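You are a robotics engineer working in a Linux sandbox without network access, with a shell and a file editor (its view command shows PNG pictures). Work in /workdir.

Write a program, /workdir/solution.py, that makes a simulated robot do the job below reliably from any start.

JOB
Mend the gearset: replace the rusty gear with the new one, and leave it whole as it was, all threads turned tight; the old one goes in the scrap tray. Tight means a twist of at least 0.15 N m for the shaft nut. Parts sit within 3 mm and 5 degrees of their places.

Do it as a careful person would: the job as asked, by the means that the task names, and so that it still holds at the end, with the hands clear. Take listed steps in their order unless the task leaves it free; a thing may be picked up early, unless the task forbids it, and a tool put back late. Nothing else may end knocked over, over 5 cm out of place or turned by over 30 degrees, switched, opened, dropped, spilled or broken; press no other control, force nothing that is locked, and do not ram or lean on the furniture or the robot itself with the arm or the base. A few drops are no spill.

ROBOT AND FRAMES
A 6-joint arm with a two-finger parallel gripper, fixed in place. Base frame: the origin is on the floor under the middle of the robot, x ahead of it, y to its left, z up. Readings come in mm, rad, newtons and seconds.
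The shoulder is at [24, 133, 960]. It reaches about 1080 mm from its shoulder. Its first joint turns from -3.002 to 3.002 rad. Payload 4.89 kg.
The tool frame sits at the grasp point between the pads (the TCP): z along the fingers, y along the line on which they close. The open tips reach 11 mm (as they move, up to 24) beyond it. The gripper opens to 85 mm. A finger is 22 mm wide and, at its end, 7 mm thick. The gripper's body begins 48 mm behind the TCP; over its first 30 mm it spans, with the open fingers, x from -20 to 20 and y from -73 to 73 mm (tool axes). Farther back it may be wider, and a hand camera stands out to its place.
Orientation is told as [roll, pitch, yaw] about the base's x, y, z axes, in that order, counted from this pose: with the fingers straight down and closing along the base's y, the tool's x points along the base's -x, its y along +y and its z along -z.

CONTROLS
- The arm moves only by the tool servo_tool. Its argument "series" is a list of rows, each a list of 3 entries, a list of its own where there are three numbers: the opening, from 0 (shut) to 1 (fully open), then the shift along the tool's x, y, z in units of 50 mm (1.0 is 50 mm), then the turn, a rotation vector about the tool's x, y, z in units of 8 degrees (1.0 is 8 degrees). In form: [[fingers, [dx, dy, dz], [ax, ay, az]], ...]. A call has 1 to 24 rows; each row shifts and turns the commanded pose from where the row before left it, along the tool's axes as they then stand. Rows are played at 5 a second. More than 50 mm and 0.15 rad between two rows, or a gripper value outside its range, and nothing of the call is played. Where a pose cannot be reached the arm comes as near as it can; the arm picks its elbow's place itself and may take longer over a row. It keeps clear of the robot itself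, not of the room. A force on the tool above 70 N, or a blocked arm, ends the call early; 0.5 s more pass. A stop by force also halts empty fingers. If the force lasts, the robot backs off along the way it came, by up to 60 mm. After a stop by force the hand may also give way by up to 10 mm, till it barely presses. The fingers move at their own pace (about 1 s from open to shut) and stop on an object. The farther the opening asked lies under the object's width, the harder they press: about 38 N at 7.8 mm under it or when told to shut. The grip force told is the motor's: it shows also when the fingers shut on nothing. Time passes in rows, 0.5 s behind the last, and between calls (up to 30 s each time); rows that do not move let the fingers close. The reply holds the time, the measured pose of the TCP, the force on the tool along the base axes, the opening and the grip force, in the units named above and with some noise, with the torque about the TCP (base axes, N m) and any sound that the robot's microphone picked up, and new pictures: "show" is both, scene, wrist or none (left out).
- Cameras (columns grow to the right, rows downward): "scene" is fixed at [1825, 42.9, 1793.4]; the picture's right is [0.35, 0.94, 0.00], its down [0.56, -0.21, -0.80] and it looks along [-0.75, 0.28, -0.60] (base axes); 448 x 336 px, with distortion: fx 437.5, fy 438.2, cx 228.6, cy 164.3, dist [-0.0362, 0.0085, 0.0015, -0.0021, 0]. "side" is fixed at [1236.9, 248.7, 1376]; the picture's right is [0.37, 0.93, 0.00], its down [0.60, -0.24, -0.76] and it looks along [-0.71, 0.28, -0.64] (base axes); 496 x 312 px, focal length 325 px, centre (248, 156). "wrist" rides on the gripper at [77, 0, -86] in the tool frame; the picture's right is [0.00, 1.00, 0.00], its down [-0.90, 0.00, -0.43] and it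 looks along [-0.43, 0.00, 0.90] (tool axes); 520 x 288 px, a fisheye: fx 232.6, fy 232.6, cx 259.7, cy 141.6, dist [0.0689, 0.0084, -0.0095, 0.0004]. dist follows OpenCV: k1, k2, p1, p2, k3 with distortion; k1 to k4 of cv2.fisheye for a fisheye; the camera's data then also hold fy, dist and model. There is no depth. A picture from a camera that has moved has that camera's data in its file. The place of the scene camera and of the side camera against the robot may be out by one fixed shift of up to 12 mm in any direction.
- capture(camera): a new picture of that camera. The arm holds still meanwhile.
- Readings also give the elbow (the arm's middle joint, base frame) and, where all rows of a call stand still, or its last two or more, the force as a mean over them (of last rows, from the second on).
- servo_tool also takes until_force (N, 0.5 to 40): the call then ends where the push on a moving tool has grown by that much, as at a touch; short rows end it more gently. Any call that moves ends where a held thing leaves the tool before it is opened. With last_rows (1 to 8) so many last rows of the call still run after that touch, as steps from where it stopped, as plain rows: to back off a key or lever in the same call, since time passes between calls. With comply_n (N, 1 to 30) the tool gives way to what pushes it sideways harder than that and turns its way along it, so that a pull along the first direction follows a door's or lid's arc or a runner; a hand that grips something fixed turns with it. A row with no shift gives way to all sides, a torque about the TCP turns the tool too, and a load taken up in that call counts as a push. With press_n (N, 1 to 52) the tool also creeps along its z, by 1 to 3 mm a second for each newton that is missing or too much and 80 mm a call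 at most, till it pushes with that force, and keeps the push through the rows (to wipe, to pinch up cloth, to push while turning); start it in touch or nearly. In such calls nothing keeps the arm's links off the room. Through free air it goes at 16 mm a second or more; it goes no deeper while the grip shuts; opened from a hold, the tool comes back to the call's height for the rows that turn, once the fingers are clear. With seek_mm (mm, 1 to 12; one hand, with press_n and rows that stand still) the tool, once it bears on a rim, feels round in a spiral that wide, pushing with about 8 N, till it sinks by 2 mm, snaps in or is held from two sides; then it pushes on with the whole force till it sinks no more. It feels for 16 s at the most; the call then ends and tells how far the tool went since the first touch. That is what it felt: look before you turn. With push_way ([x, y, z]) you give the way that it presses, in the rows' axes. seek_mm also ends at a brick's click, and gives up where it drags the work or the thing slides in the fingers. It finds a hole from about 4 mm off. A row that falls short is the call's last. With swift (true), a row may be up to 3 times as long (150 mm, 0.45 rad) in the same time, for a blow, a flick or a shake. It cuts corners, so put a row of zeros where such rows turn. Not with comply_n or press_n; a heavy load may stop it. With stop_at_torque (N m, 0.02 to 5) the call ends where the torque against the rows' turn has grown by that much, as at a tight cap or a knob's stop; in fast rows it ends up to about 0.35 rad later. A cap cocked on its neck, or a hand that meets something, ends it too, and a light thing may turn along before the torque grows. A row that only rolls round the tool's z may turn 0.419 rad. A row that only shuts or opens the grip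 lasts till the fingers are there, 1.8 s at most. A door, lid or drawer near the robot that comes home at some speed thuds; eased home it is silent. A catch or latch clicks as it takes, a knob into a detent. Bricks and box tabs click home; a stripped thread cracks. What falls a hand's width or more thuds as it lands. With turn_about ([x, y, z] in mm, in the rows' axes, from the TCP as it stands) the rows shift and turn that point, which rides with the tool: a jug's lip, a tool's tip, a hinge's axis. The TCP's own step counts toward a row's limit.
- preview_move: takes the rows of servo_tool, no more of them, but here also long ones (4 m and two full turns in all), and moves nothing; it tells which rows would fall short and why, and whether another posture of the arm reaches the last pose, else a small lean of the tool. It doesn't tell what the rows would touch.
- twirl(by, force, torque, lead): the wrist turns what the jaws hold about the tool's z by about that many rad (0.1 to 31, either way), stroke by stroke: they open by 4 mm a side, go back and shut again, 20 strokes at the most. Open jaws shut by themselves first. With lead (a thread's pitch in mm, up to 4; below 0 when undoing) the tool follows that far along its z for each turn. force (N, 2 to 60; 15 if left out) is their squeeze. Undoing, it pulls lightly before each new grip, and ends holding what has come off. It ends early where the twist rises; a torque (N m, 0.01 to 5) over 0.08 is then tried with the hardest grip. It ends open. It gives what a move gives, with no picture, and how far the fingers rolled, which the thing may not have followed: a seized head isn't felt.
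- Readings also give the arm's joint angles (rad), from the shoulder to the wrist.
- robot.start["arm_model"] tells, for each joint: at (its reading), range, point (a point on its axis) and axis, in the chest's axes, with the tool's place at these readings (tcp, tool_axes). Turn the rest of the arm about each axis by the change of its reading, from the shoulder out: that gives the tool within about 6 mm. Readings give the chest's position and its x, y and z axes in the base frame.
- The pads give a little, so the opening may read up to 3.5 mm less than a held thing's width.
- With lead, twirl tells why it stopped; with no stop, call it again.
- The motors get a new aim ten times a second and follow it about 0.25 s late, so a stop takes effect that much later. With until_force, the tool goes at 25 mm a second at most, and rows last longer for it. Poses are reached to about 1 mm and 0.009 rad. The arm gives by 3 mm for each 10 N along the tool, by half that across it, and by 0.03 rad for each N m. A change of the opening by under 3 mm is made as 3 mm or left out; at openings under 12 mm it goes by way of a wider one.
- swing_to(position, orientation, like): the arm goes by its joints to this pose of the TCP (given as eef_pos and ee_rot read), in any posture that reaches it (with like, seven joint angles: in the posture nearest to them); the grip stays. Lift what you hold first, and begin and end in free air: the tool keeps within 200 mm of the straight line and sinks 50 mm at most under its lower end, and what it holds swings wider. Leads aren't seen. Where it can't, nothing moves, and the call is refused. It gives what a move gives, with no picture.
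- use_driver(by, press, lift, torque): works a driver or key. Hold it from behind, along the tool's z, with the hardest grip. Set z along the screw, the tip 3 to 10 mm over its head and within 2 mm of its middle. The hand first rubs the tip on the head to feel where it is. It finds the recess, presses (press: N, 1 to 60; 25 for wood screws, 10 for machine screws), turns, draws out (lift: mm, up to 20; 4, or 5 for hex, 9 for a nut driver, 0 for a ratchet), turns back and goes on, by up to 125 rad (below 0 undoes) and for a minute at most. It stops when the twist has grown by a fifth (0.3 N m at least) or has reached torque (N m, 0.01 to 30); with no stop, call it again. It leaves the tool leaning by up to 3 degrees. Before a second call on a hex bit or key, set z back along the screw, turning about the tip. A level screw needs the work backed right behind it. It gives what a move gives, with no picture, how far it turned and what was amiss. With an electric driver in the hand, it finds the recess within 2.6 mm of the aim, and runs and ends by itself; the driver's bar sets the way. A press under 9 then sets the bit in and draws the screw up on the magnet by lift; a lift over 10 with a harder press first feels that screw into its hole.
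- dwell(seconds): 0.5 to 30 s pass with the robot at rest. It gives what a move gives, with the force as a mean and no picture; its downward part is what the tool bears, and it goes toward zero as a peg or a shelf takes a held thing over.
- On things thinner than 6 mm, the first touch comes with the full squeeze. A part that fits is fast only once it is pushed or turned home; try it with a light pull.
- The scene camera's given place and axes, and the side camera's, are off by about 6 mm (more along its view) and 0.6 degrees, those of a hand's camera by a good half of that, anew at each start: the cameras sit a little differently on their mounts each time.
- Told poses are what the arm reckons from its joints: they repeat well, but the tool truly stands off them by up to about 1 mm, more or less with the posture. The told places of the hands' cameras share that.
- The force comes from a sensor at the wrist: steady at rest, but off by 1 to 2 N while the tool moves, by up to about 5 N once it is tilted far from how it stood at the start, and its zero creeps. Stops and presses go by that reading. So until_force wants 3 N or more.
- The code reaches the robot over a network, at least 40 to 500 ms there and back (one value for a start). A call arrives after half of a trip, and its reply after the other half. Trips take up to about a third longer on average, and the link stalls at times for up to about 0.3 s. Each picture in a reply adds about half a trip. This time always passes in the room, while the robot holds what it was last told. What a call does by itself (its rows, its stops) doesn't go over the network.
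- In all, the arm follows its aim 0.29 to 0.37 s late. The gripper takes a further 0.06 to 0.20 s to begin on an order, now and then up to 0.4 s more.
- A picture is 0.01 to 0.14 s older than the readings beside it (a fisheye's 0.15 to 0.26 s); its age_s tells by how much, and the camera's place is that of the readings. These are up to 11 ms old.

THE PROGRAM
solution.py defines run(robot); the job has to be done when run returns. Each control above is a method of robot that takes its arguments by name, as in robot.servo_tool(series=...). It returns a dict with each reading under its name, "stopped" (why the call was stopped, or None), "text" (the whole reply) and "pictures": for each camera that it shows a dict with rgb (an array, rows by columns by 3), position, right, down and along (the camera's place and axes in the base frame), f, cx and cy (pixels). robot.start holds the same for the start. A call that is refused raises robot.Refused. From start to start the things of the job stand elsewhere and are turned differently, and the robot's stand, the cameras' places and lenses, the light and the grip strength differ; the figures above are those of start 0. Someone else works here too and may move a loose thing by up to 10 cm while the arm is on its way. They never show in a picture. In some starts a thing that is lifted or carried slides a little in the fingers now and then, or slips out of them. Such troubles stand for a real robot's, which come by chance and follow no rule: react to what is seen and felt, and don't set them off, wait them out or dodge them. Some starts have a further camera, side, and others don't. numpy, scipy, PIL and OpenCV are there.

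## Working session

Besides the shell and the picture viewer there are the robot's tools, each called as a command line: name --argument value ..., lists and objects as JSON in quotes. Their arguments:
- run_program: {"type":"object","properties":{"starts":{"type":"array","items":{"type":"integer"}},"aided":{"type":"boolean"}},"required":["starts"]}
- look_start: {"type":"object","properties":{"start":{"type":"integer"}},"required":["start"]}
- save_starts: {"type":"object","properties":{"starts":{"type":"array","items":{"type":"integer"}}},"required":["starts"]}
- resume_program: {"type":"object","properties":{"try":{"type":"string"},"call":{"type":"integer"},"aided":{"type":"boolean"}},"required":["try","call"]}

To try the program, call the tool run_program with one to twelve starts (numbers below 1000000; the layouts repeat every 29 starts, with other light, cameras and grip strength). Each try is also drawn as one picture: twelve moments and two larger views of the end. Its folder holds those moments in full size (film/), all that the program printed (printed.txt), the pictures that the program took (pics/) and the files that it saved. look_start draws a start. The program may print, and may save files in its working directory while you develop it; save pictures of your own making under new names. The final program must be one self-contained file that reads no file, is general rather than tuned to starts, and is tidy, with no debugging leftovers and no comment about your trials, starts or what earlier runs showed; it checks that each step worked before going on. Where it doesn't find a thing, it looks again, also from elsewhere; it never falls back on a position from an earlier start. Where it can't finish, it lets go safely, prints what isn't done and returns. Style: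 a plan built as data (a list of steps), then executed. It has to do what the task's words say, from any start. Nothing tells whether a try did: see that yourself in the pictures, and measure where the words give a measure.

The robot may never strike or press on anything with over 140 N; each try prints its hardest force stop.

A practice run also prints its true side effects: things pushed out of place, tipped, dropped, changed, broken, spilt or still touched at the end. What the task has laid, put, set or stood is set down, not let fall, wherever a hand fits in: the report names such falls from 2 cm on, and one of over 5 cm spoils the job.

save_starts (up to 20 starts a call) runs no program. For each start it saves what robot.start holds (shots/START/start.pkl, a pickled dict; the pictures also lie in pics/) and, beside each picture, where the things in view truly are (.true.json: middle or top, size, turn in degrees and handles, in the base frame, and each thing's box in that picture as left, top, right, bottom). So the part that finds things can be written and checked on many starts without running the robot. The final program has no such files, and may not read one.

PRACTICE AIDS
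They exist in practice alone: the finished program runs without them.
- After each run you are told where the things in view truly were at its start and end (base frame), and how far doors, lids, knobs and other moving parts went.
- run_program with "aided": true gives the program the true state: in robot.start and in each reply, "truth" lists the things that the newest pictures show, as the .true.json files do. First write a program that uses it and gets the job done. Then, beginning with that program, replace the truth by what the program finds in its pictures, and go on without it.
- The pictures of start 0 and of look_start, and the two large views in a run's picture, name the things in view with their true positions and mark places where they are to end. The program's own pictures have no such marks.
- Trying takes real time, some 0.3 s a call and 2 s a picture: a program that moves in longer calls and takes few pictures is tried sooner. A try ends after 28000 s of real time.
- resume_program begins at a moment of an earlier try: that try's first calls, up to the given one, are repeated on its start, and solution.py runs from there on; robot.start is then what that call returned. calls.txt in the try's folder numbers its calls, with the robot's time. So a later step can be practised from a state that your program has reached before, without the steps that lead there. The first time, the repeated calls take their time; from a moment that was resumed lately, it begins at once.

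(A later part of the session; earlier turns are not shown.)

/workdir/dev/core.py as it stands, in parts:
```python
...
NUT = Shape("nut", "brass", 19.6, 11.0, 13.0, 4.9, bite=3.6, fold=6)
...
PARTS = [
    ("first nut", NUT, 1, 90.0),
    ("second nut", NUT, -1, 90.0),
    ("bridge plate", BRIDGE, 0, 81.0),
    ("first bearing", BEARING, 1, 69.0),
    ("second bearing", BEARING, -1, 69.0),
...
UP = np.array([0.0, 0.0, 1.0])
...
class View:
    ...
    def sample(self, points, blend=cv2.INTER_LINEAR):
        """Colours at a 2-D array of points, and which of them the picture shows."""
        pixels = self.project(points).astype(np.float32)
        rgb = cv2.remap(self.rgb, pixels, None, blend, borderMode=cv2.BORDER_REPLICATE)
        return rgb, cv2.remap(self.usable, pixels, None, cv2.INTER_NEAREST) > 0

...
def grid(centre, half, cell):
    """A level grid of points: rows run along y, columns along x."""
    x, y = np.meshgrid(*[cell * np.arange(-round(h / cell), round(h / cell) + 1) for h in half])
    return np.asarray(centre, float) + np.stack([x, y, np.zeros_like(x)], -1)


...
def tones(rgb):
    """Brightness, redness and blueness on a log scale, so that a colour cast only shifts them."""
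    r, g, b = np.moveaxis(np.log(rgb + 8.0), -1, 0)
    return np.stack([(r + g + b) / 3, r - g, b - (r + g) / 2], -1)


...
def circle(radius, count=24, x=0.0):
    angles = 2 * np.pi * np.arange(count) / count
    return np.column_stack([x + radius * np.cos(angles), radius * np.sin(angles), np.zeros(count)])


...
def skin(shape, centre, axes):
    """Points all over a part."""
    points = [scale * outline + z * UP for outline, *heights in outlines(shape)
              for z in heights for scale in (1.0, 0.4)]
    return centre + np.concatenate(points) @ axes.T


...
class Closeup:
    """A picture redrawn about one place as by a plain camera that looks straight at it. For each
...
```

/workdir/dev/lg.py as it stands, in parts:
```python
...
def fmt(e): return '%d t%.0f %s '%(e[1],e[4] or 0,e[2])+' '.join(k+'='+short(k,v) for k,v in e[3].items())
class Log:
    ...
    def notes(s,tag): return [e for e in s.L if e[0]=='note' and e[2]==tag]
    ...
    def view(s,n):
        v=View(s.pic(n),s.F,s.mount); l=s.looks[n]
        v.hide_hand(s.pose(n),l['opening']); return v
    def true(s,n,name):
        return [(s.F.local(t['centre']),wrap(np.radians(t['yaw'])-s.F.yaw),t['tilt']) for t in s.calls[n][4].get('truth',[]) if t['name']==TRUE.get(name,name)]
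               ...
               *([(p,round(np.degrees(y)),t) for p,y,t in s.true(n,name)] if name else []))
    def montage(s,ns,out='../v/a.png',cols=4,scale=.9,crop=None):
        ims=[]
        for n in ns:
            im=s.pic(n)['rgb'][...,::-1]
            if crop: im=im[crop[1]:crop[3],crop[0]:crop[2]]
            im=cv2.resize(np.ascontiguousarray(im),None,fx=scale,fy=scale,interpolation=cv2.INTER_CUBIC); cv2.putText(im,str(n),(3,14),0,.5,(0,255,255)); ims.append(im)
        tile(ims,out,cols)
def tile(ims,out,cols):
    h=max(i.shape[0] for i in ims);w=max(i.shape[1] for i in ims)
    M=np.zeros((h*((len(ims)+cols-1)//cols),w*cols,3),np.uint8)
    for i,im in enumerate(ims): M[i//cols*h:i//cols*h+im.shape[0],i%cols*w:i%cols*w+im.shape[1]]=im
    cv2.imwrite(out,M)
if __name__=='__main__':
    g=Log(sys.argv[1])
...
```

run_program --starts '[100,101,102,103,104,105,106,107,108,109,110,111]' --aided true

```text
start 100: the program ran to its end; ended at 2021 s after 723 calls; force stops 0; side effects: none; picture: runs/019_start100/film.png
truly, at the start (base frame, mm): small silver gear middle [465.0, 490.0, 753.0], turned 0.0 degrees; new gear middle [83.0, 522.0, 728.0], turned 60.0 degrees; brass synchro ring middle [415.0, 490.0, 767.0], turned 0.0 degrees; large black gear middle [465.0, 490.0, 781.0], turned 0.0 degrees; small black gear middle [415.0, 490.0, 781.0], turned 0.0 degrees; ball bearing middle [415.0, 490.0, 795.0], turned 0.0 degrees; ball bearing middle [465.0, 490.0, 795.0], turned 0.0 degrees; bridge plate middle [440.0, 490.0, 805.0], turned 0.0 degrees; shaft nut middle [415.0, 490.0, 816.0], turned 0.0 degrees; shaft nut middle [465.0, 490.0, 816.0], turned 0.0 degrees; rusty gear middle [415.0, 490.0, 753.0], turned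 0.0 degrees; scrap top [628.0, 484.0, 724.0], turned 3.0 degrees; water pump pliers middle [11.0, 869.0, 728.0], turned -10.0 degrees
truly, at the end (base frame, mm): small silver gear middle [465.0, 490.0, 753.0], turned 0.0 degrees; new gear middle [415.0, 490.0, 753.0], turned -56.0 degrees; brass synchro ring middle [415.0, 490.0, 767.0], turned 45.0 degrees; large black gear middle [465.0, 490.0, 781.0], turned -38.0 degrees; small black gear middle [415.0, 490.0, 781.0], turned 3.0 degrees; ball bearing middle [415.0, 490.0, 795.0], turned 45.0 degrees; ball bearing middle [465.0, 490.0, 795.0], turned 0.0 degrees; bridge plate middle [440.0, 490.0, 805.0], turned 0.0 degrees; shaft nut middle [415.0, 490.0, 816.0], turned -140.0 degrees; shaft nut middle [465.0, 490.0, 816.0], turned 85.0 degrees; rusty gear middle [631.0, 484.0, 732.0], turned 92.0 degrees; scrap top [628.0, 484.0, 724.0], turned 3.0 degrees; scrap tray middle [628.0, 484.0, 735.0], turned 3.0 degrees; gearset leaflet middle [491.0, 750.0, 853.0], turned -17.0 degrees
Trouble: the second nut left the fingers.
Trouble: the second nut left the fingers.
The gearset is mended.

start 101: the program ran to its end; ended at 1799 s after 574 calls; force stops 0; side effects: none; picture: runs/019_start101/film.png
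truly, at the start (base frame, mm): small silver gear middle [817.0, 18.0, 753.0], turned -45.0 degrees; new gear middle [667.0, 104.0, 728.0], turned -113.0 degrees; brass synchro ring middle [781.0, 53.0, 767.0], turned -45.0 degrees; large black gear middle [817.0, 18.0, 781.0], turned -45.0 degrees; small black gear middle [781.0, 53.0, 781.0], turned -45.0 degrees; ball bearing middle [781.0, 53.0, 795.0], turned -45.0 degrees; ball bearing middle [817.0, 18.0, 795.0], turned -45.0 degrees; bridge plate middle [799.0, 35.0, 805.0], turned -45.0 degrees; shaft nut middle [781.0, 53.0, 816.0], turned -45.0 degrees; shaft nut middle [817.0, 18.0, 816.0], turned -45.0 degrees; rusty gear middle [781.0, 53.0, 753.0], turned -45.0 degrees; scrap top [927.0, -118.0, 724.0], turned -41.0 degrees
truly, at the end (base frame, mm): small silver gear middle [817.0, 18.0, 753.0], turned -45.0 degrees; new gear middle [782.0, 53.0, 753.0], turned -95.0 degrees; brass synchro ring middle [782.0, 53.0, 767.0], turned -60.0 degrees; large black gear middle [816.0, 18.0, 781.0], turned -109.0 degrees; small black gear middle [782.0, 53.0, 781.0], turned -43.0 degrees; ball bearing middle [782.0, 53.0, 795.0], turned 0.0 degrees; ball bearing middle [817.0, 18.0, 795.0], turned 0.0 degrees; bridge plate middle [799.0, 35.0, 805.0], turned -45.0 degrees; shaft nut middle [781.0, 53.0, 816.0], turned 164.0 degrees; shaft nut middle [817.0, 17.0, 816.0], turned 124.0 degrees; rusty gear middle [925.0, -120.0, 732.0], turned 51.0 degrees; scrap top [927.0, -118.0, 724.0], turned -41.0 degrees; gearset leaflet middle [898.0, 219.0, 853.0], turned -39.0 degrees; scrap tray middle [927.0, -118.0, 735.0], turned -41.0 degrees
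Trouble: the fingers did not get hold of the large black gear.
The gearset is mended.

start 102: the program ran to its end; ended at 2334 s after 968 calls; force stops 0; side effects: none; picture: runs/019_start102/film.png
truly, at the start (base frame, mm): small silver gear middle [465.0, 440.0, 753.0], turned 0.0 degrees; new gear middle [263.0, 447.0, 728.0], turned -30.0 degrees; brass synchro ring middle [415.0, 440.0, 767.0], turned 0.0 degrees; large black gear middle [465.0, 440.0, 781.0], turned 0.0 degrees; small black gear middle [415.0, 440.0, 781.0], turned 0.0 degrees; ball bearing middle [415.0, 440.0, 795.0], turned 0.0 degrees; ball bearing middle [465.0, 440.0, 795.0], turned 0.0 degrees; bridge plate middle [440.0, 440.0, 805.0], turned 0.0 degrees; shaft nut middle [415.0, 440.0, 816.0], turned 0.0 degrees; shaft nut middle [465.0, 440.0, 816.0], turned 0.0 degrees; rusty gear middle [415.0, 440.0, 753.0], turned 0.0 degrees; scrap top [609.0, 359.0, 724.0], turned -25.0 degrees
truly, at the end (base frame, mm): small silver gear middle [465.0, 440.0, 753.0], turned 0.0 degrees; new gear middle [415.0, 440.0, 753.0], turned -37.0 degrees; brass synchro ring middle [415.0, 440.0, 767.0], turned 0.0 degrees; large black gear middle [465.0, 440.0, 781.0], turned 64.0 degrees; small black gear middle [415.0, 440.0, 781.0], turned -50.0 degrees; ball bearing middle [415.0, 440.0, 795.0], turned -45.0 degrees; ball bearing middle [465.0, 440.0, 795.0], turned 46.0 degrees; bridge plate middle [440.0, 440.0, 805.0], turned 0.0 degrees; shaft nut middle [415.0, 440.0, 816.0], turned -148.0 degrees; shaft nut middle [465.0, 440.0, 816.0], turned 153.0 degrees; rusty gear middle [609.0, 358.0, 732.0], turned 64.0 degrees; scrap top [609.0, 359.0, 724.0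], turned -25.0 degrees; scrap tray middle [609.0, 359.0, 735.0], turned -25.0 degrees
Trouble: the fingers did not get hold of the new gear.
Trouble: the arm did not get where it was sent.
Trouble: the fingers did not get hold of the new gear.
Trouble: the fingers did not get hold of the new gear.
Trouble: the second bearing left the fingers.
The gearset is mended.

start 103: the program ran to its end; ended at 1658 s after 531 calls; force stops 0; side effects: none; picture: runs/019_start103/film.png
truly, at the start (base frame, mm): small silver gear middle [465.0, 590.0, 753.0], turned 0.0 degrees; new gear middle [225.0, 494.0, 728.0], turned 54.0 degrees; brass synchro ring middle [415.0, 590.0, 767.0], turned 0.0 degrees; large black gear middle [465.0, 590.0, 781.0], turned 0.0 degrees; small black gear middle [415.0, 590.0, 781.0], turned 0.0 degrees; ball bearing middle [415.0, 590.0, 795.0], turned 0.0 degrees; ball bearing middle [465.0, 590.0, 795.0], turned 0.0 degrees; bridge plate middle [440.0, 590.0, 805.0], turned 0.0 degrees; shaft nut middle [415.0, 590.0, 816.0], turned 0.0 degrees; shaft nut middle [465.0, 590.0, 816.0], turned 0.0 degrees; rusty gear middle [415.0, 590.0, 753.0], turned 0.0 degrees; scrap top [733.0, 559.0, 724.0], turned -17.0 degrees
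truly, at the end (base frame, mm): small silver gear middle [465.0, 590.0, 753.0], turned 0.0 degrees; new gear middle [415.0, 590.0, 753.0], turned 63.0 degrees; brass synchro ring middle [415.0, 590.0, 767.0], turned 0.0 degrees; large black gear middle [465.0, 590.0, 781.0], turned 0.0 degrees; small black gear middle [415.0, 590.0, 781.0], turned 0.0 degrees; ball bearing middle [415.0, 590.0, 795.0], turned 45.0 degrees; ball bearing middle [465.0, 590.0, 795.0], turned 45.0 degrees; bridge plate middle [441.0, 590.0, 805.0], turned 0.0 degrees; shaft nut middle [415.0, 590.0, 816.0], turned -157.0 degrees; shaft nut middle [465.0, 590.0, 816.0], turned -160.0 degrees; rusty gear middle [734.0, 557.0, 732.0], turned 72.0 degrees; scrap top [733.0, 559.0, 724.0], turned -17.0 degrees; gearset leaflet middle [400.0, 799.0, 853.0], turned -8.0 degrees; scrap tray middle [733.0, 559.0, 735.0], turned -17.0 degrees
The gearset is mended.

start 104: the program ran to its end; ended at 1936 s after 630 calls; force stops 0; side effects: none; picture: runs/019_start104/film.png
truly, at the start (base frame, mm): small silver gear middle [515.0, 490.0, 753.0], turned 0.0 degrees; new gear middle [283.0, 458.0, 728.0], turned 126.0 degrees; brass synchro ring middle [465.0, 490.0, 767.0], turned 0.0 degrees; large black gear middle [515.0, 490.0, 781.0], turned 0.0 degrees; small black gear middle [465.0, 490.0, 781.0], turned 0.0 degrees; ball bearing middle [465.0, 490.0, 795.0], turned 0.0 degrees; ball bearing middle [515.0, 490.0, 795.0], turned 0.0 degrees; bridge plate middle [490.0, 490.0, 805.0], turned 0.0 degrees; shaft nut middle [465.0, 490.0, 816.0], turned 0.0 degrees; shaft nut middle [515.0, 490.0, 816.0], turned 0.0 degrees; rusty gear middle [465.0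, 490.0, 753.0], turned 0.0 degrees; scrap top [753.0, 475.0, 724.0], turned -37.0 degrees
truly, at the end (base frame, mm): small silver gear middle [515.0, 490.0, 753.0], turned 0.0 degrees; new gear middle [465.0, 490.0, 753.0], turned -12.0 degrees; brass synchro ring middle [465.0, 490.0, 767.0], turned 47.0 degrees; large black gear middle [515.0, 490.0, 781.0], turned -34.0 degrees; small black gear middle [465.0, 490.0, 781.0], turned -55.0 degrees; ball bearing middle [465.0, 490.0, 795.0], turned 0.0 degrees; ball bearing middle [515.0, 490.0, 795.0], turned 0.0 degrees; bridge plate middle [491.0, 490.0, 805.0], turned 0.0 degrees; shaft nut middle [465.0, 490.0, 816.0], turned -146.0 degrees; shaft nut middle [515.0, 490.0, 816.0], turned 140.0 degrees; rusty gear middle [754.0, 472.0, 732.0], turned 52.0 degrees; scrap top [753.0, 475.0, 724.0], turned -37.0 degrees; gearset leaflet middle [551.0, 703.0, 853.0], turned 6.0 degrees; scrap tray middle [753.0, 475.0, 735.0], turned -37.0 degrees
Trouble: the synchro ring left the fingers.
Trouble: the synchro ring left the fingers.
The gearset is mended.

start 105: the program ran to its end; ended at 2043 s after 582 calls; force stops 0; side effects: none; picture: runs/019_start105/film.png
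truly, at the start (base frame, mm): small silver gear middle [515.0, 590.0, 753.0], turned 0.0 degrees; new gear middle [269.0, 568.0, 728.0], turned 47.0 degrees; brass synchro ring middle [465.0, 590.0, 767.0], turned 0.0 degrees; large black gear middle [515.0, 590.0, 781.0], turned 0.0 degrees; small black gear middle [465.0, 590.0, 781.0], turned 0.0 degrees; ball bearing middle [465.0, 590.0, 795.0], turned 0.0 degrees; ball bearing middle [515.0, 590.0, 795.0], turned 0.0 degrees; bridge plate middle [490.0, 590.0, 805.0], turned 0.0 degrees; shaft nut middle [465.0, 590.0, 816.0], turned 0.0 degrees; shaft nut middle [515.0, 590.0, 816.0], turned 0.0 degrees; rusty gear middle [465.0, 590.0, 753.0], turned 0.0 degrees; scrap top [785.0, 617.0, 724.0], turned 30.0 degrees
truly, at the end (base frame, mm): small silver gear middle [515.0, 590.0, 753.0], turned 0.0 degrees; new gear middle [465.0, 590.0, 753.0], turned 51.0 degrees; brass synchro ring middle [465.0, 590.0, 767.0], turned 8.0 degrees; large black gear middle [515.0, 590.0, 781.0], turned -38.0 degrees; small black gear middle [465.0, 590.0, 781.0], turned 0.0 degrees; ball bearing middle [465.0, 591.0, 795.0], turned 0.0 degrees; ball bearing middle [515.0, 591.0, 795.0], turned 0.0 degrees; bridge plate middle [490.0, 590.0, 805.0], turned 0.0 degrees; shaft nut middle [465.0, 590.0, 816.0], turned -144.0 degrees; shaft nut middle [515.0, 590.0, 816.0], turned -151.0 degrees; rusty gear middle [788.0, 620.0, 732.0], turned 120.0 degrees; scrap top [785.0, 617.0, 724.0], turned 30.0 degrees; gearset leaflet middle [418.0, 814.0, 853.0], turned -1.0 degrees; scrap tray middle [785.0, 617.0, 735.0], turned 30.0 degrees
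Trouble: the synchro ring left the fingers.
The gearset is mended.

start 106: the program ran to its end; ended at 1001 s after 337 calls; force stops 0; side effects: none; picture: runs/019_start106/film.png
truly, at the start (base frame, mm): small silver gear middle [817.0, 88.0, 753.0], turned -45.0 degrees; new gear middle [649.0, 43.0, 728.0], turned -91.0 degrees; brass synchro ring middle [781.0, 124.0, 767.0], turned -45.0 degrees; large black gear middle [817.0, 88.0, 781.0], turned -45.0 degrees; small black gear middle [781.0, 124.0, 781.0], turned -45.0 degrees; ball bearing middle [781.0, 124.0, 795.0], turned -45.0 degrees; ball bearing middle [817.0, 88.0, 795.0], turned -45.0 degrees; bridge plate middle [799.0, 106.0, 805.0], turned -45.0 degrees; shaft nut middle [781.0, 124.0, 816.0], turned -45.0 degrees; shaft nut middle [817.0, 88.0, 816.0], turned -45.0 degrees; rusty gear middle [781.0, 124.0, 753.0], turned -45.0 degrees; scrap top [896.0, -70.0, 724.0], turned -6.0 degrees
truly, at the end (base frame, mm): small silver gear middle [817.0, 88.0, 753.0], turned -45.0 degrees; new gear middle [782.0, 123.0, 753.0], turned -58.0 degrees; brass synchro ring middle [781.0, 124.0, 767.0], turned -45.0 degrees; large black gear middle [928.0, -206.0, 728.0], turned -45.0 degrees; small black gear middle [602.0, 243.0, 728.0], turned -45.0 degrees; ball bearing middle [675.0, 196.0, 726.0], turned -45.0 degrees; ball bearing middle [530.0, 194.0, 726.0], turned -45.0 degrees; bridge plate middle [618.0, 142.0, 725.0], turned -45.0 degrees; shaft nut middle [727.0, 9.0, 726.0], turned 133.0 degrees; shaft nut middle [764.0, -43.0, 726.0], turned 105.0 degrees; rusty gear middle [897.0, -72.0, 732.0], turned 83.0 degrees; scrap top [896.0, -70.0, 724.0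], turned -6.0 degrees; scrap tray middle [896.0, -70.0, 735.0], turned -6.0 degrees
Stopped: the large black gear is out of reach. Not done:
 - put_on large black gear
 - put_on small black gear
 - put_on second bearing
 - put_on first bearing
 - put_on bridge plate
 - screw_on second nut
 - screw_on first nut
 - tighten second nut
 - tighten first nut
 - scrap rusty gear
 - withdraw

start 107: the program ran to its end; ended at 1713 s after 526 calls; force stops 0; side effects: none; picture: runs/019_start107/film.png
truly, at the start (base frame, mm): small silver gear middle [565.0, 490.0, 753.0], turned 0.0 degrees; new gear middle [301.0, 535.0, 728.0], turned 80.0 degrees; brass synchro ring middle [515.0, 490.0, 767.0], turned 0.0 degrees; large black gear middle [565.0, 490.0, 781.0], turned 0.0 degrees; small black gear middle [515.0, 490.0, 781.0], turned 0.0 degrees; ball bearing middle [515.0, 490.0, 795.0], turned 0.0 degrees; ball bearing middle [565.0, 490.0, 795.0], turned 0.0 degrees; bridge plate middle [540.0, 490.0, 805.0], turned 0.0 degrees; shaft nut middle [515.0, 490.0, 816.0], turned 0.0 degrees; shaft nut middle [565.0, 490.0, 816.0], turned 0.0 degrees; rusty gear middle [515.0, 490.0, 753.0], turned 0.0 degrees; scrap top [831.0, 525.0, 724.0], turned 23.0 degrees
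truly, at the end (base frame, mm): small silver gear middle [565.0, 490.0, 753.0], turned 0.0 degrees; new gear middle [515.0, 490.0, 753.0], turned 75.0 degrees; brass synchro ring middle [515.0, 490.0, 767.0], turned 0.0 degrees; large black gear middle [565.0, 490.0, 781.0], turned 0.0 degrees; small black gear middle [515.0, 490.0, 781.0], turned -1.0 degrees; ball bearing middle [515.0, 490.0, 795.0], turned 15.0 degrees; ball bearing middle [565.0, 490.0, 795.0], turned 45.0 degrees; bridge plate middle [539.0, 491.0, 805.0], turned 0.0 degrees; shaft nut middle [515.0, 490.0, 816.0], turned 146.0 degrees; shaft nut middle [565.0, 490.0, 816.0], turned -156.0 degrees; rusty gear middle [832.0, 527.0, 732.0], turned 112.0 degrees; scrap top [831.0, 525.0, 724.0], turned 23.0 degrees; scrap tray middle [831.0, 525.0, 735.0], turned 23.0 degrees; gearset leaflet middle [593.0, 780.0, 853.0], turned 9.0 degrees
The gearset is mended.

start 108: the program ran to its end; ended at 2193 s after 848 calls; force stops 0; side effects: none; picture: runs/019_start108/film.png
truly, at the start (base frame, mm): small silver gear middle [565.0, 490.0, 753.0], turned 0.0 degrees; new gear middle [306.0, 493.0, 728.0], turned -173.0 degrees; brass synchro ring middle [515.0, 490.0, 767.0], turned 0.0 degrees; large black gear middle [565.0, 490.0, 781.0], turned 0.0 degrees; small black gear middle [515.0, 490.0, 781.0], turned 0.0 degrees; ball bearing middle [515.0, 490.0, 795.0], turned 0.0 degrees; ball bearing middle [565.0, 490.0, 795.0], turned 0.0 degrees; bridge plate middle [540.0, 490.0, 805.0], turned 0.0 degrees; shaft nut middle [515.0, 490.0, 816.0], turned 0.0 degrees; shaft nut middle [565.0, 490.0, 816.0], turned 0.0 degrees; rusty gear middle [515.0,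 490.0, 753.0], turned 0.0 degrees; scrap top [739.0, 551.0, 724.0], turned -22.0 degrees
truly, at the end (base frame, mm): small silver gear middle [565.0, 490.0, 753.0], turned 0.0 degrees; new gear middle [515.0, 490.0, 753.0], turned -174.0 degrees; brass synchro ring middle [515.0, 490.0, 767.0], turned -4.0 degrees; large black gear middle [565.0, 490.0, 781.0], turned 168.0 degrees; small black gear middle [515.0, 490.0, 781.0], turned -35.0 degrees; ball bearing middle [515.0, 490.0, 795.0], turned 45.0 degrees; ball bearing middle [565.0, 490.0, 795.0], turned 7.0 degrees; bridge plate middle [540.0, 490.0, 805.0], turned 0.0 degrees; shaft nut middle [515.0, 490.0, 816.0], turned -75.0 degrees; shaft nut middle [565.0, 490.0, 816.0], turned -157.0 degrees; rusty gear middle [738.0, 553.0, 732.0], turned 87.0 degrees; scrap top [739.0, 551.0, 724.0], turned -22.0 degrees; scrap tray middle [739.0, 551.0, 735.0], turned -22.0 degrees; gearset leaflet middle [563.0, 783.0, 853.0], turned -11.0 degrees
Trouble: the bridge plate left the fingers.
Trouble: the large black gear left the fingers.
Trouble: the synchro ring left the fingers.
Trouble: the rusty gear left the fingers.
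Trouble: the large black gear left the fingers.
Trouble: the large black gear left the fingers.
Trouble: the large black gear stopped 5.6 mm above its seat.
The gearset is mended.

start 109: the program ran to its end; ended at 1772 s after 634 calls; force stops 0; side effects: none; picture: runs/019_start109/film.png
truly, at the start (base frame, mm): small silver gear middle [415.0, 640.0, 753.0], turned 0.0 degrees; new gear middle [105.0, 690.0, 728.0], turned -136.0 degrees; brass synchro ring middle [365.0, 640.0, 767.0], turned 0.0 degrees; large black gear middle [415.0, 640.0, 781.0], turned 0.0 degrees; small black gear middle [365.0, 640.0, 781.0], turned 0.0 degrees; ball bearing middle [365.0, 640.0, 795.0], turned 0.0 degrees; ball bearing middle [415.0, 640.0, 795.0], turned 0.0 degrees; bridge plate middle [390.0, 640.0, 805.0], turned 0.0 degrees; shaft nut middle [365.0, 640.0, 816.0], turned 0.0 degrees; shaft nut middle [415.0, 640.0, 816.0], turned 0.0 degrees; rusty gear middle [365.0, 640.0, 753.0], turned 0.0 degrees; scrap top [573.0, 743.0, 724.0], turned -20.0 degrees
truly, at the end (base frame, mm): small silver gear middle [415.0, 640.0, 753.0], turned 0.0 degrees; new gear middle [365.0, 640.0, 753.0], turned -174.0 degrees; brass synchro ring middle [365.0, 640.0, 767.0], turned 0.0 degrees; large black gear middle [415.0, 640.0, 781.0], turned 34.0 degrees; small black gear middle [365.0, 640.0, 781.0], turned 1.0 degrees; ball bearing middle [365.0, 640.0, 795.0], turned 45.0 degrees; ball bearing middle [415.0, 640.0, 795.0], turned 0.0 degrees; bridge plate middle [390.0, 641.0, 805.0], turned 0.0 degrees; shaft nut middle [365.0, 640.0, 816.0], turned 94.0 degrees; shaft nut middle [415.0, 640.0, 816.0], turned 142.0 degrees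; rusty gear middle [573.0, 748.0, 732.0], turned 68.0 degrees; scrap top [573.0, 743.0, 724.0], turned -20.0 degrees; scrap tray middle [573.0, 743.0, 735.0], turned -20.0 degrees
Trouble: the bridge plate left the fingers.
Trouble: the large black gear left the fingers.
Trouble: the new gear left the fingers.
The gearset is mended.

start 110: the program ran to its end; ended at 2686 s after 1253 calls; force stops 0; side effects: none; picture: runs/019_start110/film.png
truly, at the start (base frame, mm): small silver gear middle [415.0, 540.0, 753.0], turned 0.0 degrees; new gear middle [147.0, 524.0, 728.0], turned -53.0 degrees; brass synchro ring middle [365.0, 540.0, 767.0], turned 0.0 degrees; large black gear middle [415.0, 540.0, 781.0], turned 0.0 degrees; small black gear middle [365.0, 540.0, 781.0], turned 0.0 degrees; ball bearing middle [365.0, 540.0, 795.0], turned 0.0 degrees; ball bearing middle [415.0, 540.0, 795.0], turned 0.0 degrees; bridge plate middle [390.0, 540.0, 805.0], turned 0.0 degrees; shaft nut middle [365.0, 540.0, 816.0], turned 0.0 degrees; shaft nut middle [415.0, 540.0, 816.0], turned 0.0 degrees; rusty gear middle [365.0, 540.0, 753.0], turned 0.0 degrees; scrap top [624.0, 452.0, 724.0], turned -26.0 degrees
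truly, at the end (base frame, mm): small silver gear middle [415.0, 540.0, 753.0], turned 0.0 degrees; new gear middle [365.0, 540.0, 753.0], turned -37.0 degrees; brass synchro ring middle [365.0, 540.0, 767.0], turned 0.0 degrees; large black gear middle [415.0, 540.0, 781.0], turned -65.0 degrees; small black gear middle [365.0, 540.0, 781.0], turned -50.0 degrees; ball bearing middle [365.0, 540.0, 795.0], turned 15.0 degrees; ball bearing middle [415.0, 540.0, 795.0], turned 91.0 degrees; bridge plate middle [390.0, 541.0, 805.0], turned 0.0 degrees; shaft nut middle [365.0, 540.0, 816.0], turned -144.0 degrees; shaft nut middle [415.0, 540.0, 816.0], turned -128.0 degrees; rusty gear middle [627.0, 453.0, 732.0], turned 64.0 degrees; scrap top [624.0, 452.0, 724.0], turned -26.0 degrees; gearset leaflet middle [382.0, 736.0, 853.0], turned -2.0 degrees; scrap tray middle [624.0, 452.0, 735.0], turned -26.0 degrees
Trouble: the fingers did not get hold of the new gear.
Trouble: the fingers did not get hold of the new gear.
Trouble: the fingers did not get hold of the new gear.
The gearset is mended.

start 111: the program ran to its end; ended at 981 s after 345 calls; force stops 0; side effects: none; picture: runs/019_start111/film.png
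truly, at the start (base frame, mm): small silver gear middle [817.0, 18.0, 753.0], turned -45.0 degrees; new gear middle [632.0, 65.0, 728.0], turned 51.0 degrees; brass synchro ring middle [781.0, 53.0, 767.0], turned -45.0 degrees; large black gear middle [817.0, 18.0, 781.0], turned -45.0 degrees; small black gear middle [781.0, 53.0, 781.0], turned -45.0 degrees; ball bearing middle [781.0, 53.0, 795.0], turned -45.0 degrees; ball bearing middle [817.0, 18.0, 795.0], turned -45.0 degrees; bridge plate middle [799.0, 35.0, 805.0], turned -45.0 degrees; shaft nut middle [781.0, 53.0, 816.0], turned -45.0 degrees; shaft nut middle [817.0, 18.0, 816.0], turned -45.0 degrees; rusty gear middle [781.0, 53.0, 753.0], turned -45.0 degrees; scrap top [1013.0, -96.0, 724.0], turned -55.0 degrees
truly, at the end (base frame, mm): small silver gear middle [817.0, 18.0, 753.0], turned -45.0 degrees; new gear middle [781.0, 53.0, 753.0], turned 54.0 degrees; brass synchro ring middle [913.0, -262.0, 726.0], turned -45.0 degrees; large black gear middle [622.0, 169.0, 728.0], turned -45.0 degrees; small black gear middle [545.0, 107.0, 728.0], turned -45.0 degrees; ball bearing middle [870.0, -110.0, 726.0], turned -45.0 degrees; ball bearing middle [911.0, -179.0, 726.0], turned -37.0 degrees; bridge plate middle [814.0, -163.0, 725.0], turned -45.0 degrees; shaft nut middle [708.0, -57.0, 726.0], turned 106.0 degrees; shaft nut middle [762.0, -92.0, 726.0], turned 105.0 degrees; rusty gear middle [1015.0, -97.0, 732.0], turned 35.0 degrees; scrap top [1013.0, -96.0, 724.0], turned -55.0 degrees; scrap tray middle [1013.0, -96.0, 735.0], turned -55.0 degrees
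Trouble: the second bearing left the fingers.
Stopped: the synchro ring is out of reach. Not done:
 - put_on synchro ring
 - put_on large black gear
 - put_on small black gear
 - put_on second bearing
 - put_on first bearing
 - put_on bridge plate
 - screw_on second nut
 - screw_on first nut
 - tighten second nut
 - tighten first nut
 - scrap rusty gear
 - withdraw
```

```bash
cd /workdir/dev && python3 lg.py 019_start106 | grep -E "down|glance" | cut -c1-150 | tail -16; python3 lg.py 019_start106 296 340 | cut -c1-330 | tail -14; echo; python3 lg.py 019_start111 296 350 | cut -c1-330 | tail -8
```

```text
131 t568 glance name=bridge plate place=[-154.1 -102.2    0. ] seen=[-153.8 -102.9    4.5] tilt0 q0.67
155 t620 down name=first bearing touched=True short=0.48 pose=[-152.   -24.    25.7] yaw0 lean[-0.  0.]
160 t627 glance name=first bearing place=[-152.  -24.    0.] seen=[-151.7  -23.2    6. ] tilt0 q0.44
184 t681 down name=second bearing touched=True short=-0.51 pose=[-254.  -128.1   25.7] yaw0 lean[-0.  0.]
190 t690 glance name=second bearing place=[-253.8 -128.     0. ] seen=[-253.2 -127.5    6. ] tilt0 q0.45
207 t728 down name=small black gear touched=True short=0.15 pose=[-236.1  -42.1   24.7] yaw0 lean[-0.  0.]
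212 t735 glance name=small black gear place=[-235.9  -41.9    0. ] seen=[-237.6  -41.1    8. ] tilt0 q0.38
231 t779 down name=large black gear touched=True short=0.44 pose=[ 312.1 -130.1   22.7] yaw0 lean[-0.  0.]
236 t787 glance name=large black gear place=[ 311.8 -129.9    0. ] seen=[ 311.5 -129.3    8. ] tilt0 q0.31
254 t830 down name=synchro ring touched=True short=-0.04 pose=[-323.9  -79.9   24.9] yaw0 lean[-0.  0.]
259 t837 glance name=synchro ring place=[-324.  -80.    0.] seen=[-324.7  -79.6    6. ] tilt0 q0.57
276 t877 down name=rusty gear touched=True short=0.18 pose=[194.1 -56.4  32.2] yaw128 lean[ 0. -0.]
284 t886 glance name=rusty gear place=[194.  -56.2   4. ] seen=[194.2 -56.7  12. ] tilt0 q0.38
289 t894 glance name=new gear place=[ -62.  -150.6    0. ] seen=[ -61.9 -151.     8. ] tilt0 q0.29
312 t946 glance name=synchro ring place=[-324.7  -79.6    0. ] seen=[-324.6  -79.9    6. ] tilt0 q0.58
336 t998 glance name=large black gear place=[ 311.5 -129.3    0. ] seen=[ 312.1 -129.3    8. ] tilt0 q0.31
328 servo 3  t984 [-26.1   0.5  88.9] [ 0.  -0.1 -0.1] F [-0.  -0.3 -0.5] op 52.4 0.0 
329 servo 3  t986 [-26.1   0.5  88.8] [-0.1  0.  -0.1] F [ 0.3 -0.4 -0.4] op 25.2 0.1 
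330 servo 11 {'until_force': 4.0} t989 [-25.5   1.   77.2] [ 0.   0.  -0.1] F [ 0.1 -0.5  1.5] op 25.2 0.1 stopped in row 10: the force on the tool changed by as much as was ask
331 servo 3  t990 [-25.4   1.1  77.2] [ 0.   0.  -0.1] F [ 0.3 -0.2  0.7] op 25.2 0.1 
   # 331 t990 top name=synchro ring short=0.19
332 servo 6  t992 [-25.6   0.9 145.5] [ 0.   0.  -0.1] F [ 0.4 -0.2 -0.7] op 25.2 0.0 
   # 332 t992 step action=put_on name=large black gear
333 preview every row is in reach
334 servo 16  t996 [ 338.9 -178.2   91.8] [ -0.2   0.  -59.9] F [ 0.6 -0.2  0.2] op 84.8 0.0 
335 servo 4  t998 [ 339.9 -178.4   92.8] [  0.2   0.2 -59.8] F [ 0.4 -0.1 -0.2] op 84.8 0.1 
336 capture 
   # 336 t998 glance name=large black gear place=[ 311.5 -129.3    0. ] seen=[ 312.1 -129.3    8. ] tilt0 q0.31
   # 336 t998 located name=large black gear centre=[ 312.1 -129.3    8. ] axes=bore[ 0.  0. 10.] state=FLAT quality=0.31
337 servo 7  t1001 [ 339.9 -178.   146.6] [  0.2   0.2 -59.8] F [ 0.4 -0.   0.1] op 84.8 0.1 

341 servo 6  t974 [-25.2   0.2 146.1] [ 0.   0.  -0.2] F [ 0.1  0.1 -0.4] op 24.8 0.1 
   # 341 t974 step action=put_on name=synchro ring
342 preview every row is in reach
343 servo 15  t978 [ 319.9 -179.6   76.4] [  0.   -0.2 -60. ] F [ 0.3 -0.   0.3] op 85.1 0.0 
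344 capture 
   # 344 t978 glance name=synchro ring place=[ 290.8 -129.6    0. ] seen=[ 290.5 -129.9    6. ] tilt0 q0.59
   # 344 t978 located name=synchro ring centre=[ 290.5 -129.9    6. ] axes=bore[ 0.  0. 10.] state=FLAT quality=0.59
345 servo 7  t981 [ 320.4 -179.6  145.5] [  0.   -0.2 -60. ] F [ 0.   0.  -0.1] op 85.1 0.2 
```

```bash
cd /workdir/dev && python3 lg.py 019_start110 | grep -E "new gear" | cut -c1-170 | head -50
```

```text
50 t61 step action=lay_out name=new gear
63 t83 inspect name=new gear place=[-246.  -14.    8.] seen=[-243.5  -16.7    8. ] tilt0 q0.24
85 t112 inspect name=new gear place=[-86. -44.   8.] seen=[-76.8 -54.6  16. ] tilt98 q0.18
96 t127 inspect name=new gear place=[-106.   88.   80.] seen=[-112.8  103.8   55.1] tilt74 q0.24
114 t145 fullsearch name=new gear
126 t165 inspect name=new gear place=[ 52. -12.  16.] seen=[ 36.2 -23.9  -0.7] tilt59 q0.16
139 t184 inspect name=new gear place=[-84. -44.   8.] seen=[-74.  -55.3  14.1] tilt96 q0.18
152 t202 inspect name=new gear place=[-102.   70.   32.] seen=[-116.2   90.4   44.9] tilt45 q0.24
165 t223 inspect name=new gear place=[142. -64.  24.] seen=[163.5 -68.7   6.5] tilt44 q0.14
165 t223 located name=new gear centre=[-116.2   90.4   44.9] axes=bore[1.2 6.9 7.1] state=DROPPED quality=0.24
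166 t223 grasp name=new gear pose=[-116.2   90.4   59.2] yaw84 lean[-0.  0.] width=56.30
172 t239 trouble text=the fingers did not get hold of the new gear name=new gear
194 t267 inspect name=new gear place=[-244.  -14.    8.] seen=[-243.1  -15.2    8. ] tilt0 q0.24
205 t285 inspect name=new gear place=[38. 54. 96.] seen=[38.1 44.3 71.4] tilt100 q0.18
217 t305 inspect name=new gear place=[-100.   72.   32.] seen=[-106.4   98.2   28.4] tilt90 q0.15
229 t324 inspect name=new gear place=[-112.   80.   48.] seen=[-121.3   95.9   46.3] tilt54 q0.20
250 t347 fullsearch name=new gear
262 t366 inspect name=new gear place=[-244.  -14.    8.] seen=[-243.   -15.3    8. ] tilt0 q0.24
274 t385 inspect name=new gear place=[ 82. -44.   8.] seen=[ 70.6 -53.7  10.2] tilt104 q0.21
286 t402 inspect name=new gear place=[-84. -44.   8.] seen=[-76.3 -55.   15.7] tilt84 q0.19
299 t424 inspect name=new gear place=[ 164. -106.    8.] seen=[176.  -88.5  29.3] tilt52 q0.17
299 t424 located name=new gear centre=[-243.1  -15.2    8. ] axes=bore[ 0.  0. 10.] state=DROPPED quality=0.24
300 t424 grasp name=new gear pose=[-243.1  -15.2   28.3] yaw-24 lean[0. 0.] width=56.30
312 t454 down name=new gear touched=True short=0.80 pose=[ -22.  -127.9   28.3] yaw0 lean[-0.  0.]
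326 t475 inspect name=new gear place=[ -16. -124.    8.] seen=[ -19.6 -126.9    8. ] tilt0 q0.24
347 t502 inspect name=new gear place=[-12. -56.  72.] seen=[-21.7 -36.   62.9] tilt85 q0.19
359 t520 inspect name=new gear place=[ 84. -38.   8.] seen=[ 74.1 -55.9  11.3] tilt92 q0.17
379 t544 fullsearch name=new gear
390 t561 inspect name=new gear place=[-84. -44.   8.] seen=[-72.9 -55.3  10.6] tilt83 q0.18
402 t578 inspect name=new gear place=[-100.   70.   32.] seen=[-122.2   84.2   50.9] tilt44 q0.23
415 t598 inspect name=new gear place=[70. 74. 24.] seen=[59.4 72.2 11.1] tilt85 q0.24
415 t598 located name=new gear centre=[59.4 72.2 11.1] axes=bore[-0.1 10.   0.9] state=DROPPED quality=0.24
416 t598 grasp name=new gear pose=[59.4 72.2 25.4] yaw-90 lean[0. 0.] width=56.30
423 t617 trouble text=the fingers did not get hold of the new gear name=new gear
445 t648 inspect name=new gear place=[ 58. -40.  80.] seen=[ 41.  -41.5  61. ] tilt82 q0.15
455 t662 inspect name=new gear place=[-46.  74.  64.] seen=[-65.3  81.5  63.1] tilt68 q0.18
467 t679 inspect name=new gear place=[204. -26.   8.] seen=[196.1 -36.2  14.5] tilt87 q0.24
480 t700 inspect name=new gear place=[68. 60. 48.] seen=[62.2 58.4 28.4] tilt90 q0.17
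499 t720 fullsearch name=new gear
510 t738 inspect name=new gear place=[ -24. -124.    8.] seen=[ -22.1 -127.     8. ] tilt0 q0.24
522 t756 inspect name=new gear place=[-90. -54.  16.] seen=[-89.5 -40.   15.4] tilt82 q0.25
522 t756 located name=new gear centre=[-89.5 -40.   15.4] axes=bore[-9.9 -0.1  1.4] state=DROPPED quality=0.25
523 t756 grasp name=new gear pose=[-89.5 -40.   29.7] yaw0 lean[-0.  0.] width=56.30
530 t775 trouble text=the fingers did not get hold of the new gear name=new gear
553 t806 inspect name=new gear place=[ -20. -124.    8.] seen=[ -20.5 -126.     8. ] tilt0 q0.24
563 t820 inspect name=new gear place=[-110.   88.   80.] seen=[-112.8  109.7   58.2] tilt103 q0.21
574 t834 inspect name=new gear place=[-24. -96.   8.] seen=[ -22.5 -124.7    8. ] tilt0 q0.17
586 t852 inspect name=new gear place=[-80. -46.   8.] seen=[-68.9 -58.    5.4] tilt61 q0.22
605 t872 fullsearch name=new gear
617 t893 inspect name=new gear place=[ 66. -34.  80.] seen=[ 55.3 -18.9  54.5] tilt76 q0.13
```

```bash
cd /workdir/dev && cat > crop2.py <<'E'
from lg import *
def crop(g,n,place,R=45,S=220):
    v=g.view(n); c=Closeup(v,place,NUT)
    plane=grid((0,0,0),(R,R),2*R/S)
    rgb,_=v.sample(place+plane@c.axes.T,cv2.INTER_CUBIC)
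    im=np.ascontiguousarray(np.clip(rgb,0,255).astype(np.uint8)[...,::-1]); cv2.putText(im,g.dir[-3:]+' %d'%n,(3,12),0,.4,(0,0,255)); return im
if __name__=='__main__':
    ims=[]
    for run in sorted(glob.glob('../runs/019_start*')):
        g=Log(run)
        e=[e for e in g.notes('inspect') if e[3]['name']=='new gear'][0]
        ns=[n for n in g.looks if n<=e[1]][-3:]
        print(run[-3:],fmt(e),[round(g.calib[k],2) for k in ('scatter','share')])
        ims+=[crop(g,n,e[3]['seen'][0]) for n in ns[:2]]
    tile(ims,'../v/a.png',6)
E
python3 crop2.py
```

```text
100 61 t85 inspect name=new gear place=[-358.   36.    8.] seen=[-356.3   32.7    8. ] tilt0 q0.31 [np.float64(0.13), np.float64(0.81)]
101 60 t87 inspect name=new gear place=[-144.  -42.    8.] seen=[-142.5  -44.7    8. ] tilt0 q0.27 [np.float64(0.17), np.float64(0.79)]
102 62 t83 inspect name=new gear place=[-180.   12.    8.] seen=[-177.5    7.5    8. ] tilt0 q0.25 [np.float64(0.19), np.float64(0.84)]
103 61 t84 inspect name=new gear place=[-216.  -94.    8.] seen=[-215.1  -95.5    8. ] tilt0 q0.28 [np.float64(0.2), np.float64(0.86)]
104 57 t89 inspect name=new gear place=[-208.  -30.    8.] seen=[-206.3  -31.3    8. ] tilt0 q0.31 [np.float64(0.16), np.float64(0.87)]
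105 61 t102 inspect name=new gear place=[-222.  -18.    8.] seen=[-221.1  -20.5    8. ] tilt0 q0.25 [np.float64(0.21), np.float64(0.84)]
106 64 t95 inspect name=new gear place=[ -64. -148.    8.] seen=[ -62.  -150.6    8. ] tilt0 q0.26 [np.float64(0.16), np.float64(0.84)]
107 59 t85 inspect name=new gear place=[-238.   50.    8.] seen=[-238.5   45.8    8. ] tilt0 q0.30 [np.float64(0.18), np.float64(0.86)]
108 62 t82 inspect name=new gear place=[-236.    6.    8.] seen=[-233.8    2.9    8. ] tilt0 q0.32 [np.float64(0.13), np.float64(0.87)]
109 61 t80 inspect name=new gear place=[-286.   52.    8.] seen=[-286.    49.2    8. ] tilt0 q0.32 [np.float64(0.19), np.float64(0.85)]
110 63 t83 inspect name=new gear place=[-246.  -14.    8.] seen=[-243.5  -16.7    8. ] tilt0 q0.24 [np.float64(0.19), np.float64(0.85)]
111 63 t88 inspect name=new gear place=[-142.  -94.    8.] seen=[-139.7  -96.3    8. ] tilt0 q0.32 [np.float64(0.2), np.float64(0.85)]
```

View /workdir/v/a.png

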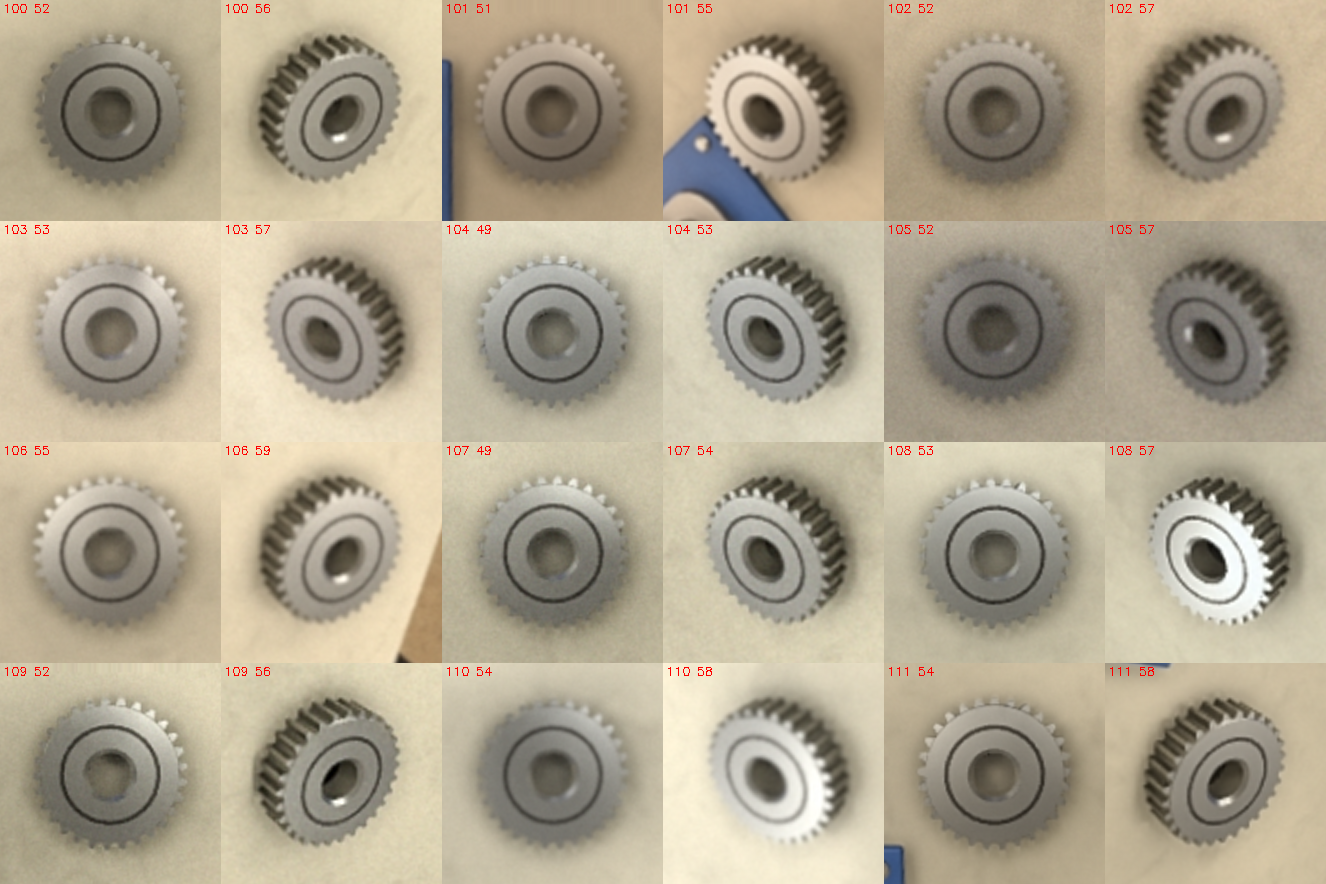

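```bash
cd /workdir/dev && cat > ds.py <<'E'
from lg import *
SH={n:s for n,s,*_ in PARTS}
def items(pat='../runs/01[789]_start*'):
    for run in sorted(glob.glob(pat)):
        g=Log(run)
        for e in g.L:
            if e[0]=='note' and e[2] in('inspect','glance'):
                ns=[n for n in g.looks if n<=e[1]][-(3 if e[2]=='inspect' else 1):]
                c,ax,q=e[3]['seen']; name=e[3]['name']
                tr=[t for n in ns for t in g.true(n,name)]
                d=min([np.linalg.norm(t[0]-c) for t in tr]+[999])
                yield g,e,ns,name,c,ax,q,d
def ring_share(views,shape,centre,axes):
    mid=np.mean(shape.band); hits=[];
    for view in views:
        toward=(view.place-centre)/np.linalg.norm(view.place-centre)@axes[:,2]
        rings=np.array([circle(mid+by,48) for by in(-2.8,-.6,0,.6,2.8)])+np.sign(toward)*shape.height/2*UP
        rgb,seen=view.sample(centre+rings@axes.T); l=tones(rgb)[...,0]
        hits.append((np.mean((np.minimum(l[0],l[4])-l[1:4].min(0)>0.05)&seen.all(0)),abs(toward)))
    return hits
if __name__=='__main__':
    from collections import defaultdict
    Q=defaultdict(list)
    for g,e,ns,name,c,ax,q,d in items():
        sh=SH[name]; Q[(sh.colour,sh.kind,e[2],d<5)].append(q)
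        if name=='new gear' and (d>5 or q<.27 or abs(ax[2,2])<.99):
            h=ring_share([g.view(n) for n in ns],sh,c,ax)
            if d<5 or max(x[0] for x in h)>.3: print(g.dir[-3:],e[1],e[2][0],'d%.0f q%.2f tilt%.0f low%.0f'%(d,q,np.degrees(np.arccos(ax[2,2])),skin(sh,c,ax)[:,2].min()),['%.2f/%.1f'%x for x in h])
    for k in sorted(Q): v=np.sort(Q[k]); print(k,len(v),np.round(v[:4]*100),np.round(v[-4:]*100))
E
python3 ds.py
```

```text
101 60 i d1 q0.27 tilt0 low0 ['1.00/1.0', '1.00/0.7', '1.00/0.7']
102 62 i d1 q0.25 tilt0 low0 ['1.00/1.0', '1.00/0.7', '1.00/0.7']
102 233 i d439 q0.22 tilt93 low47 ['0.06/0.0', '0.35/0.7', '0.10/0.4']
102 352 i d1 q0.25 tilt0 low0 ['1.00/1.0', '1.00/0.7', '1.00/0.7']
102 427 i d1 q0.26 tilt0 low0 ['1.00/1.0', '1.00/0.7', '1.00/0.7']
105 61 i d2 q0.25 tilt0 low0 ['1.00/1.0', '1.00/0.7', '0.69/0.7']
106 64 i d0 q0.26 tiltnan low-0 ['1.00/1.0', '0.94/0.7', '1.00/0.7']
110 63 i d1 q0.24 tilt0 low0 ['1.00/1.0', '0.75/0.7', '0.56/0.7']
110 194 i d2 q0.24 tilt0 low0 ['1.00/1.0', '0.94/0.7', '0.88/0.7']
110 262 i d2 q0.24 tilt0 low0 ['0.96/1.0', '0.62/0.7', '0.81/0.7']
110 326 i d2 q0.24 tiltnan low-0 ['0.79/1.0', '1.00/0.7', '1.00/0.7']
110 510 i d1 q0.24 tilt0 low0 ['1.00/1.0', '0.85/0.7', '1.00/0.7']
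110 553 i d2 q0.24 tilt0 low0 ['1.00/1.0', '1.00/0.7', '0.67/0.8']
110 574 i d3 q0.17 tilt0 low0 ['0.06/1.0', '0.67/0.7', '0.40/0.7']
110 670 i d3 q0.24 tiltnan low-0 ['1.00/1.0', '1.00/0.7', '0.75/0.7']
110 998 g d1 q0.27 tilt0 low0 ['1.00/1.0']
('black', 'gear', 'glance', np.False_) 1 [-12.] [-12.]
('black', 'gear', 'glance', np.True_) 64 [28. 29. 30. 30.] [39. 40. 40. 41.]
('black', 'gear', 'inspect', np.False_) 8 [25. 26. 29. 29.] [29. 32. 33. 34.]
('black', 'gear', 'inspect', np.True_) 14 [26. 28. 30. 30.] [32. 33. 35. 36.]
('blue', 'bridge', 'glance', np.False_) 1 [-8.] [-8.]
('blue', 'bridge', 'glance', np.True_) 26 [62. 63. 64. 64.] [68. 68. 69. 69.]
('blue', 'bridge', 'inspect', False) 5 [42. 43. 45. 49.] [43. 45. 49. 50.]
('blue', 'bridge', 'inspect', np.True_) 11 [37. 39. 42. 44.] [50. 52. 54. 55.]
('brass', 'nut', 'glance', np.False_) 1 [-12.] [-12.]
('brass', 'nut', 'glance', np.True_) 58 [50. 50. 50. 51.] [57. 57. 57. 57.]
('brass', 'nut', 'inspect', False) 32 [-0. -0. -0.  1.] [ 6.  6.  7. 46.]
('brass', 'nut', 'inspect', np.True_) 38 [35. 40. 41. 42.] [52. 52. 53. 53.]
('brass', 'ring', 'glance', np.True_) 33 [55. 55. 55. 55.] [59. 59. 59. 60.]
('brass', 'ring', 'inspect', np.True_) 9 [38. 45. 46. 50.] [53. 53. 54. 55.]
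('red', 'bearing', 'glance', np.False_) 2 [-12. -11.] [-12. -11.]
('red', 'bearing', 'glance', np.True_) 54 [39. 40. 41. 41.] [47. 47. 48. 48.]
('red', 'bearing', 'inspect', np.False_) 28 [6. 7. 8. 9.] [38. 38. 41. 41.]
('red', 'bearing', 'inspect', np.True_) 18 [19. 25. 31. 37.] [41. 42. 42. 43.]
('rust', 'gear', 'glance', np.True_) 27 [26. 27. 32. 38.] [45. 45. 46. 47.]
('rust', 'gear', 'inspect', np.False_) 7 [2. 2. 2. 2.] [2. 2. 3. 3.]
('rust', 'gear', 'inspect', np.True_) 8 [29. 31. 32. 32.] [32. 33. 33. 34.]
('steel', 'gear', 'glance', np.True_) 17 [27. 28. 29. 30.] [34. 37. 38. 40.]
('steel', 'gear', 'inspect', np.False_) 52 [13. 13. 13. 13.] [26. 27. 27. 34.]
('steel', 'gear', 'inspect', np.True_) 41 [17. 24. 24. 24.] [32. 33. 34. 34.]/workdir/dev/ds.py:28: RuntimeWarning: invalid value encountered in arccos
  if d<5 or max(x[0] for x in h)>.3: print(g.dir[-3:],e[1],e[2][0],'d%.0f q%.2f tilt%.0f low%.0f'%(d,q,np.degrees(np.arccos(ax[2,2])),skin(sh,c,ax)[:,2].min()),['%.2f/%.1f'%x for x in h])
```

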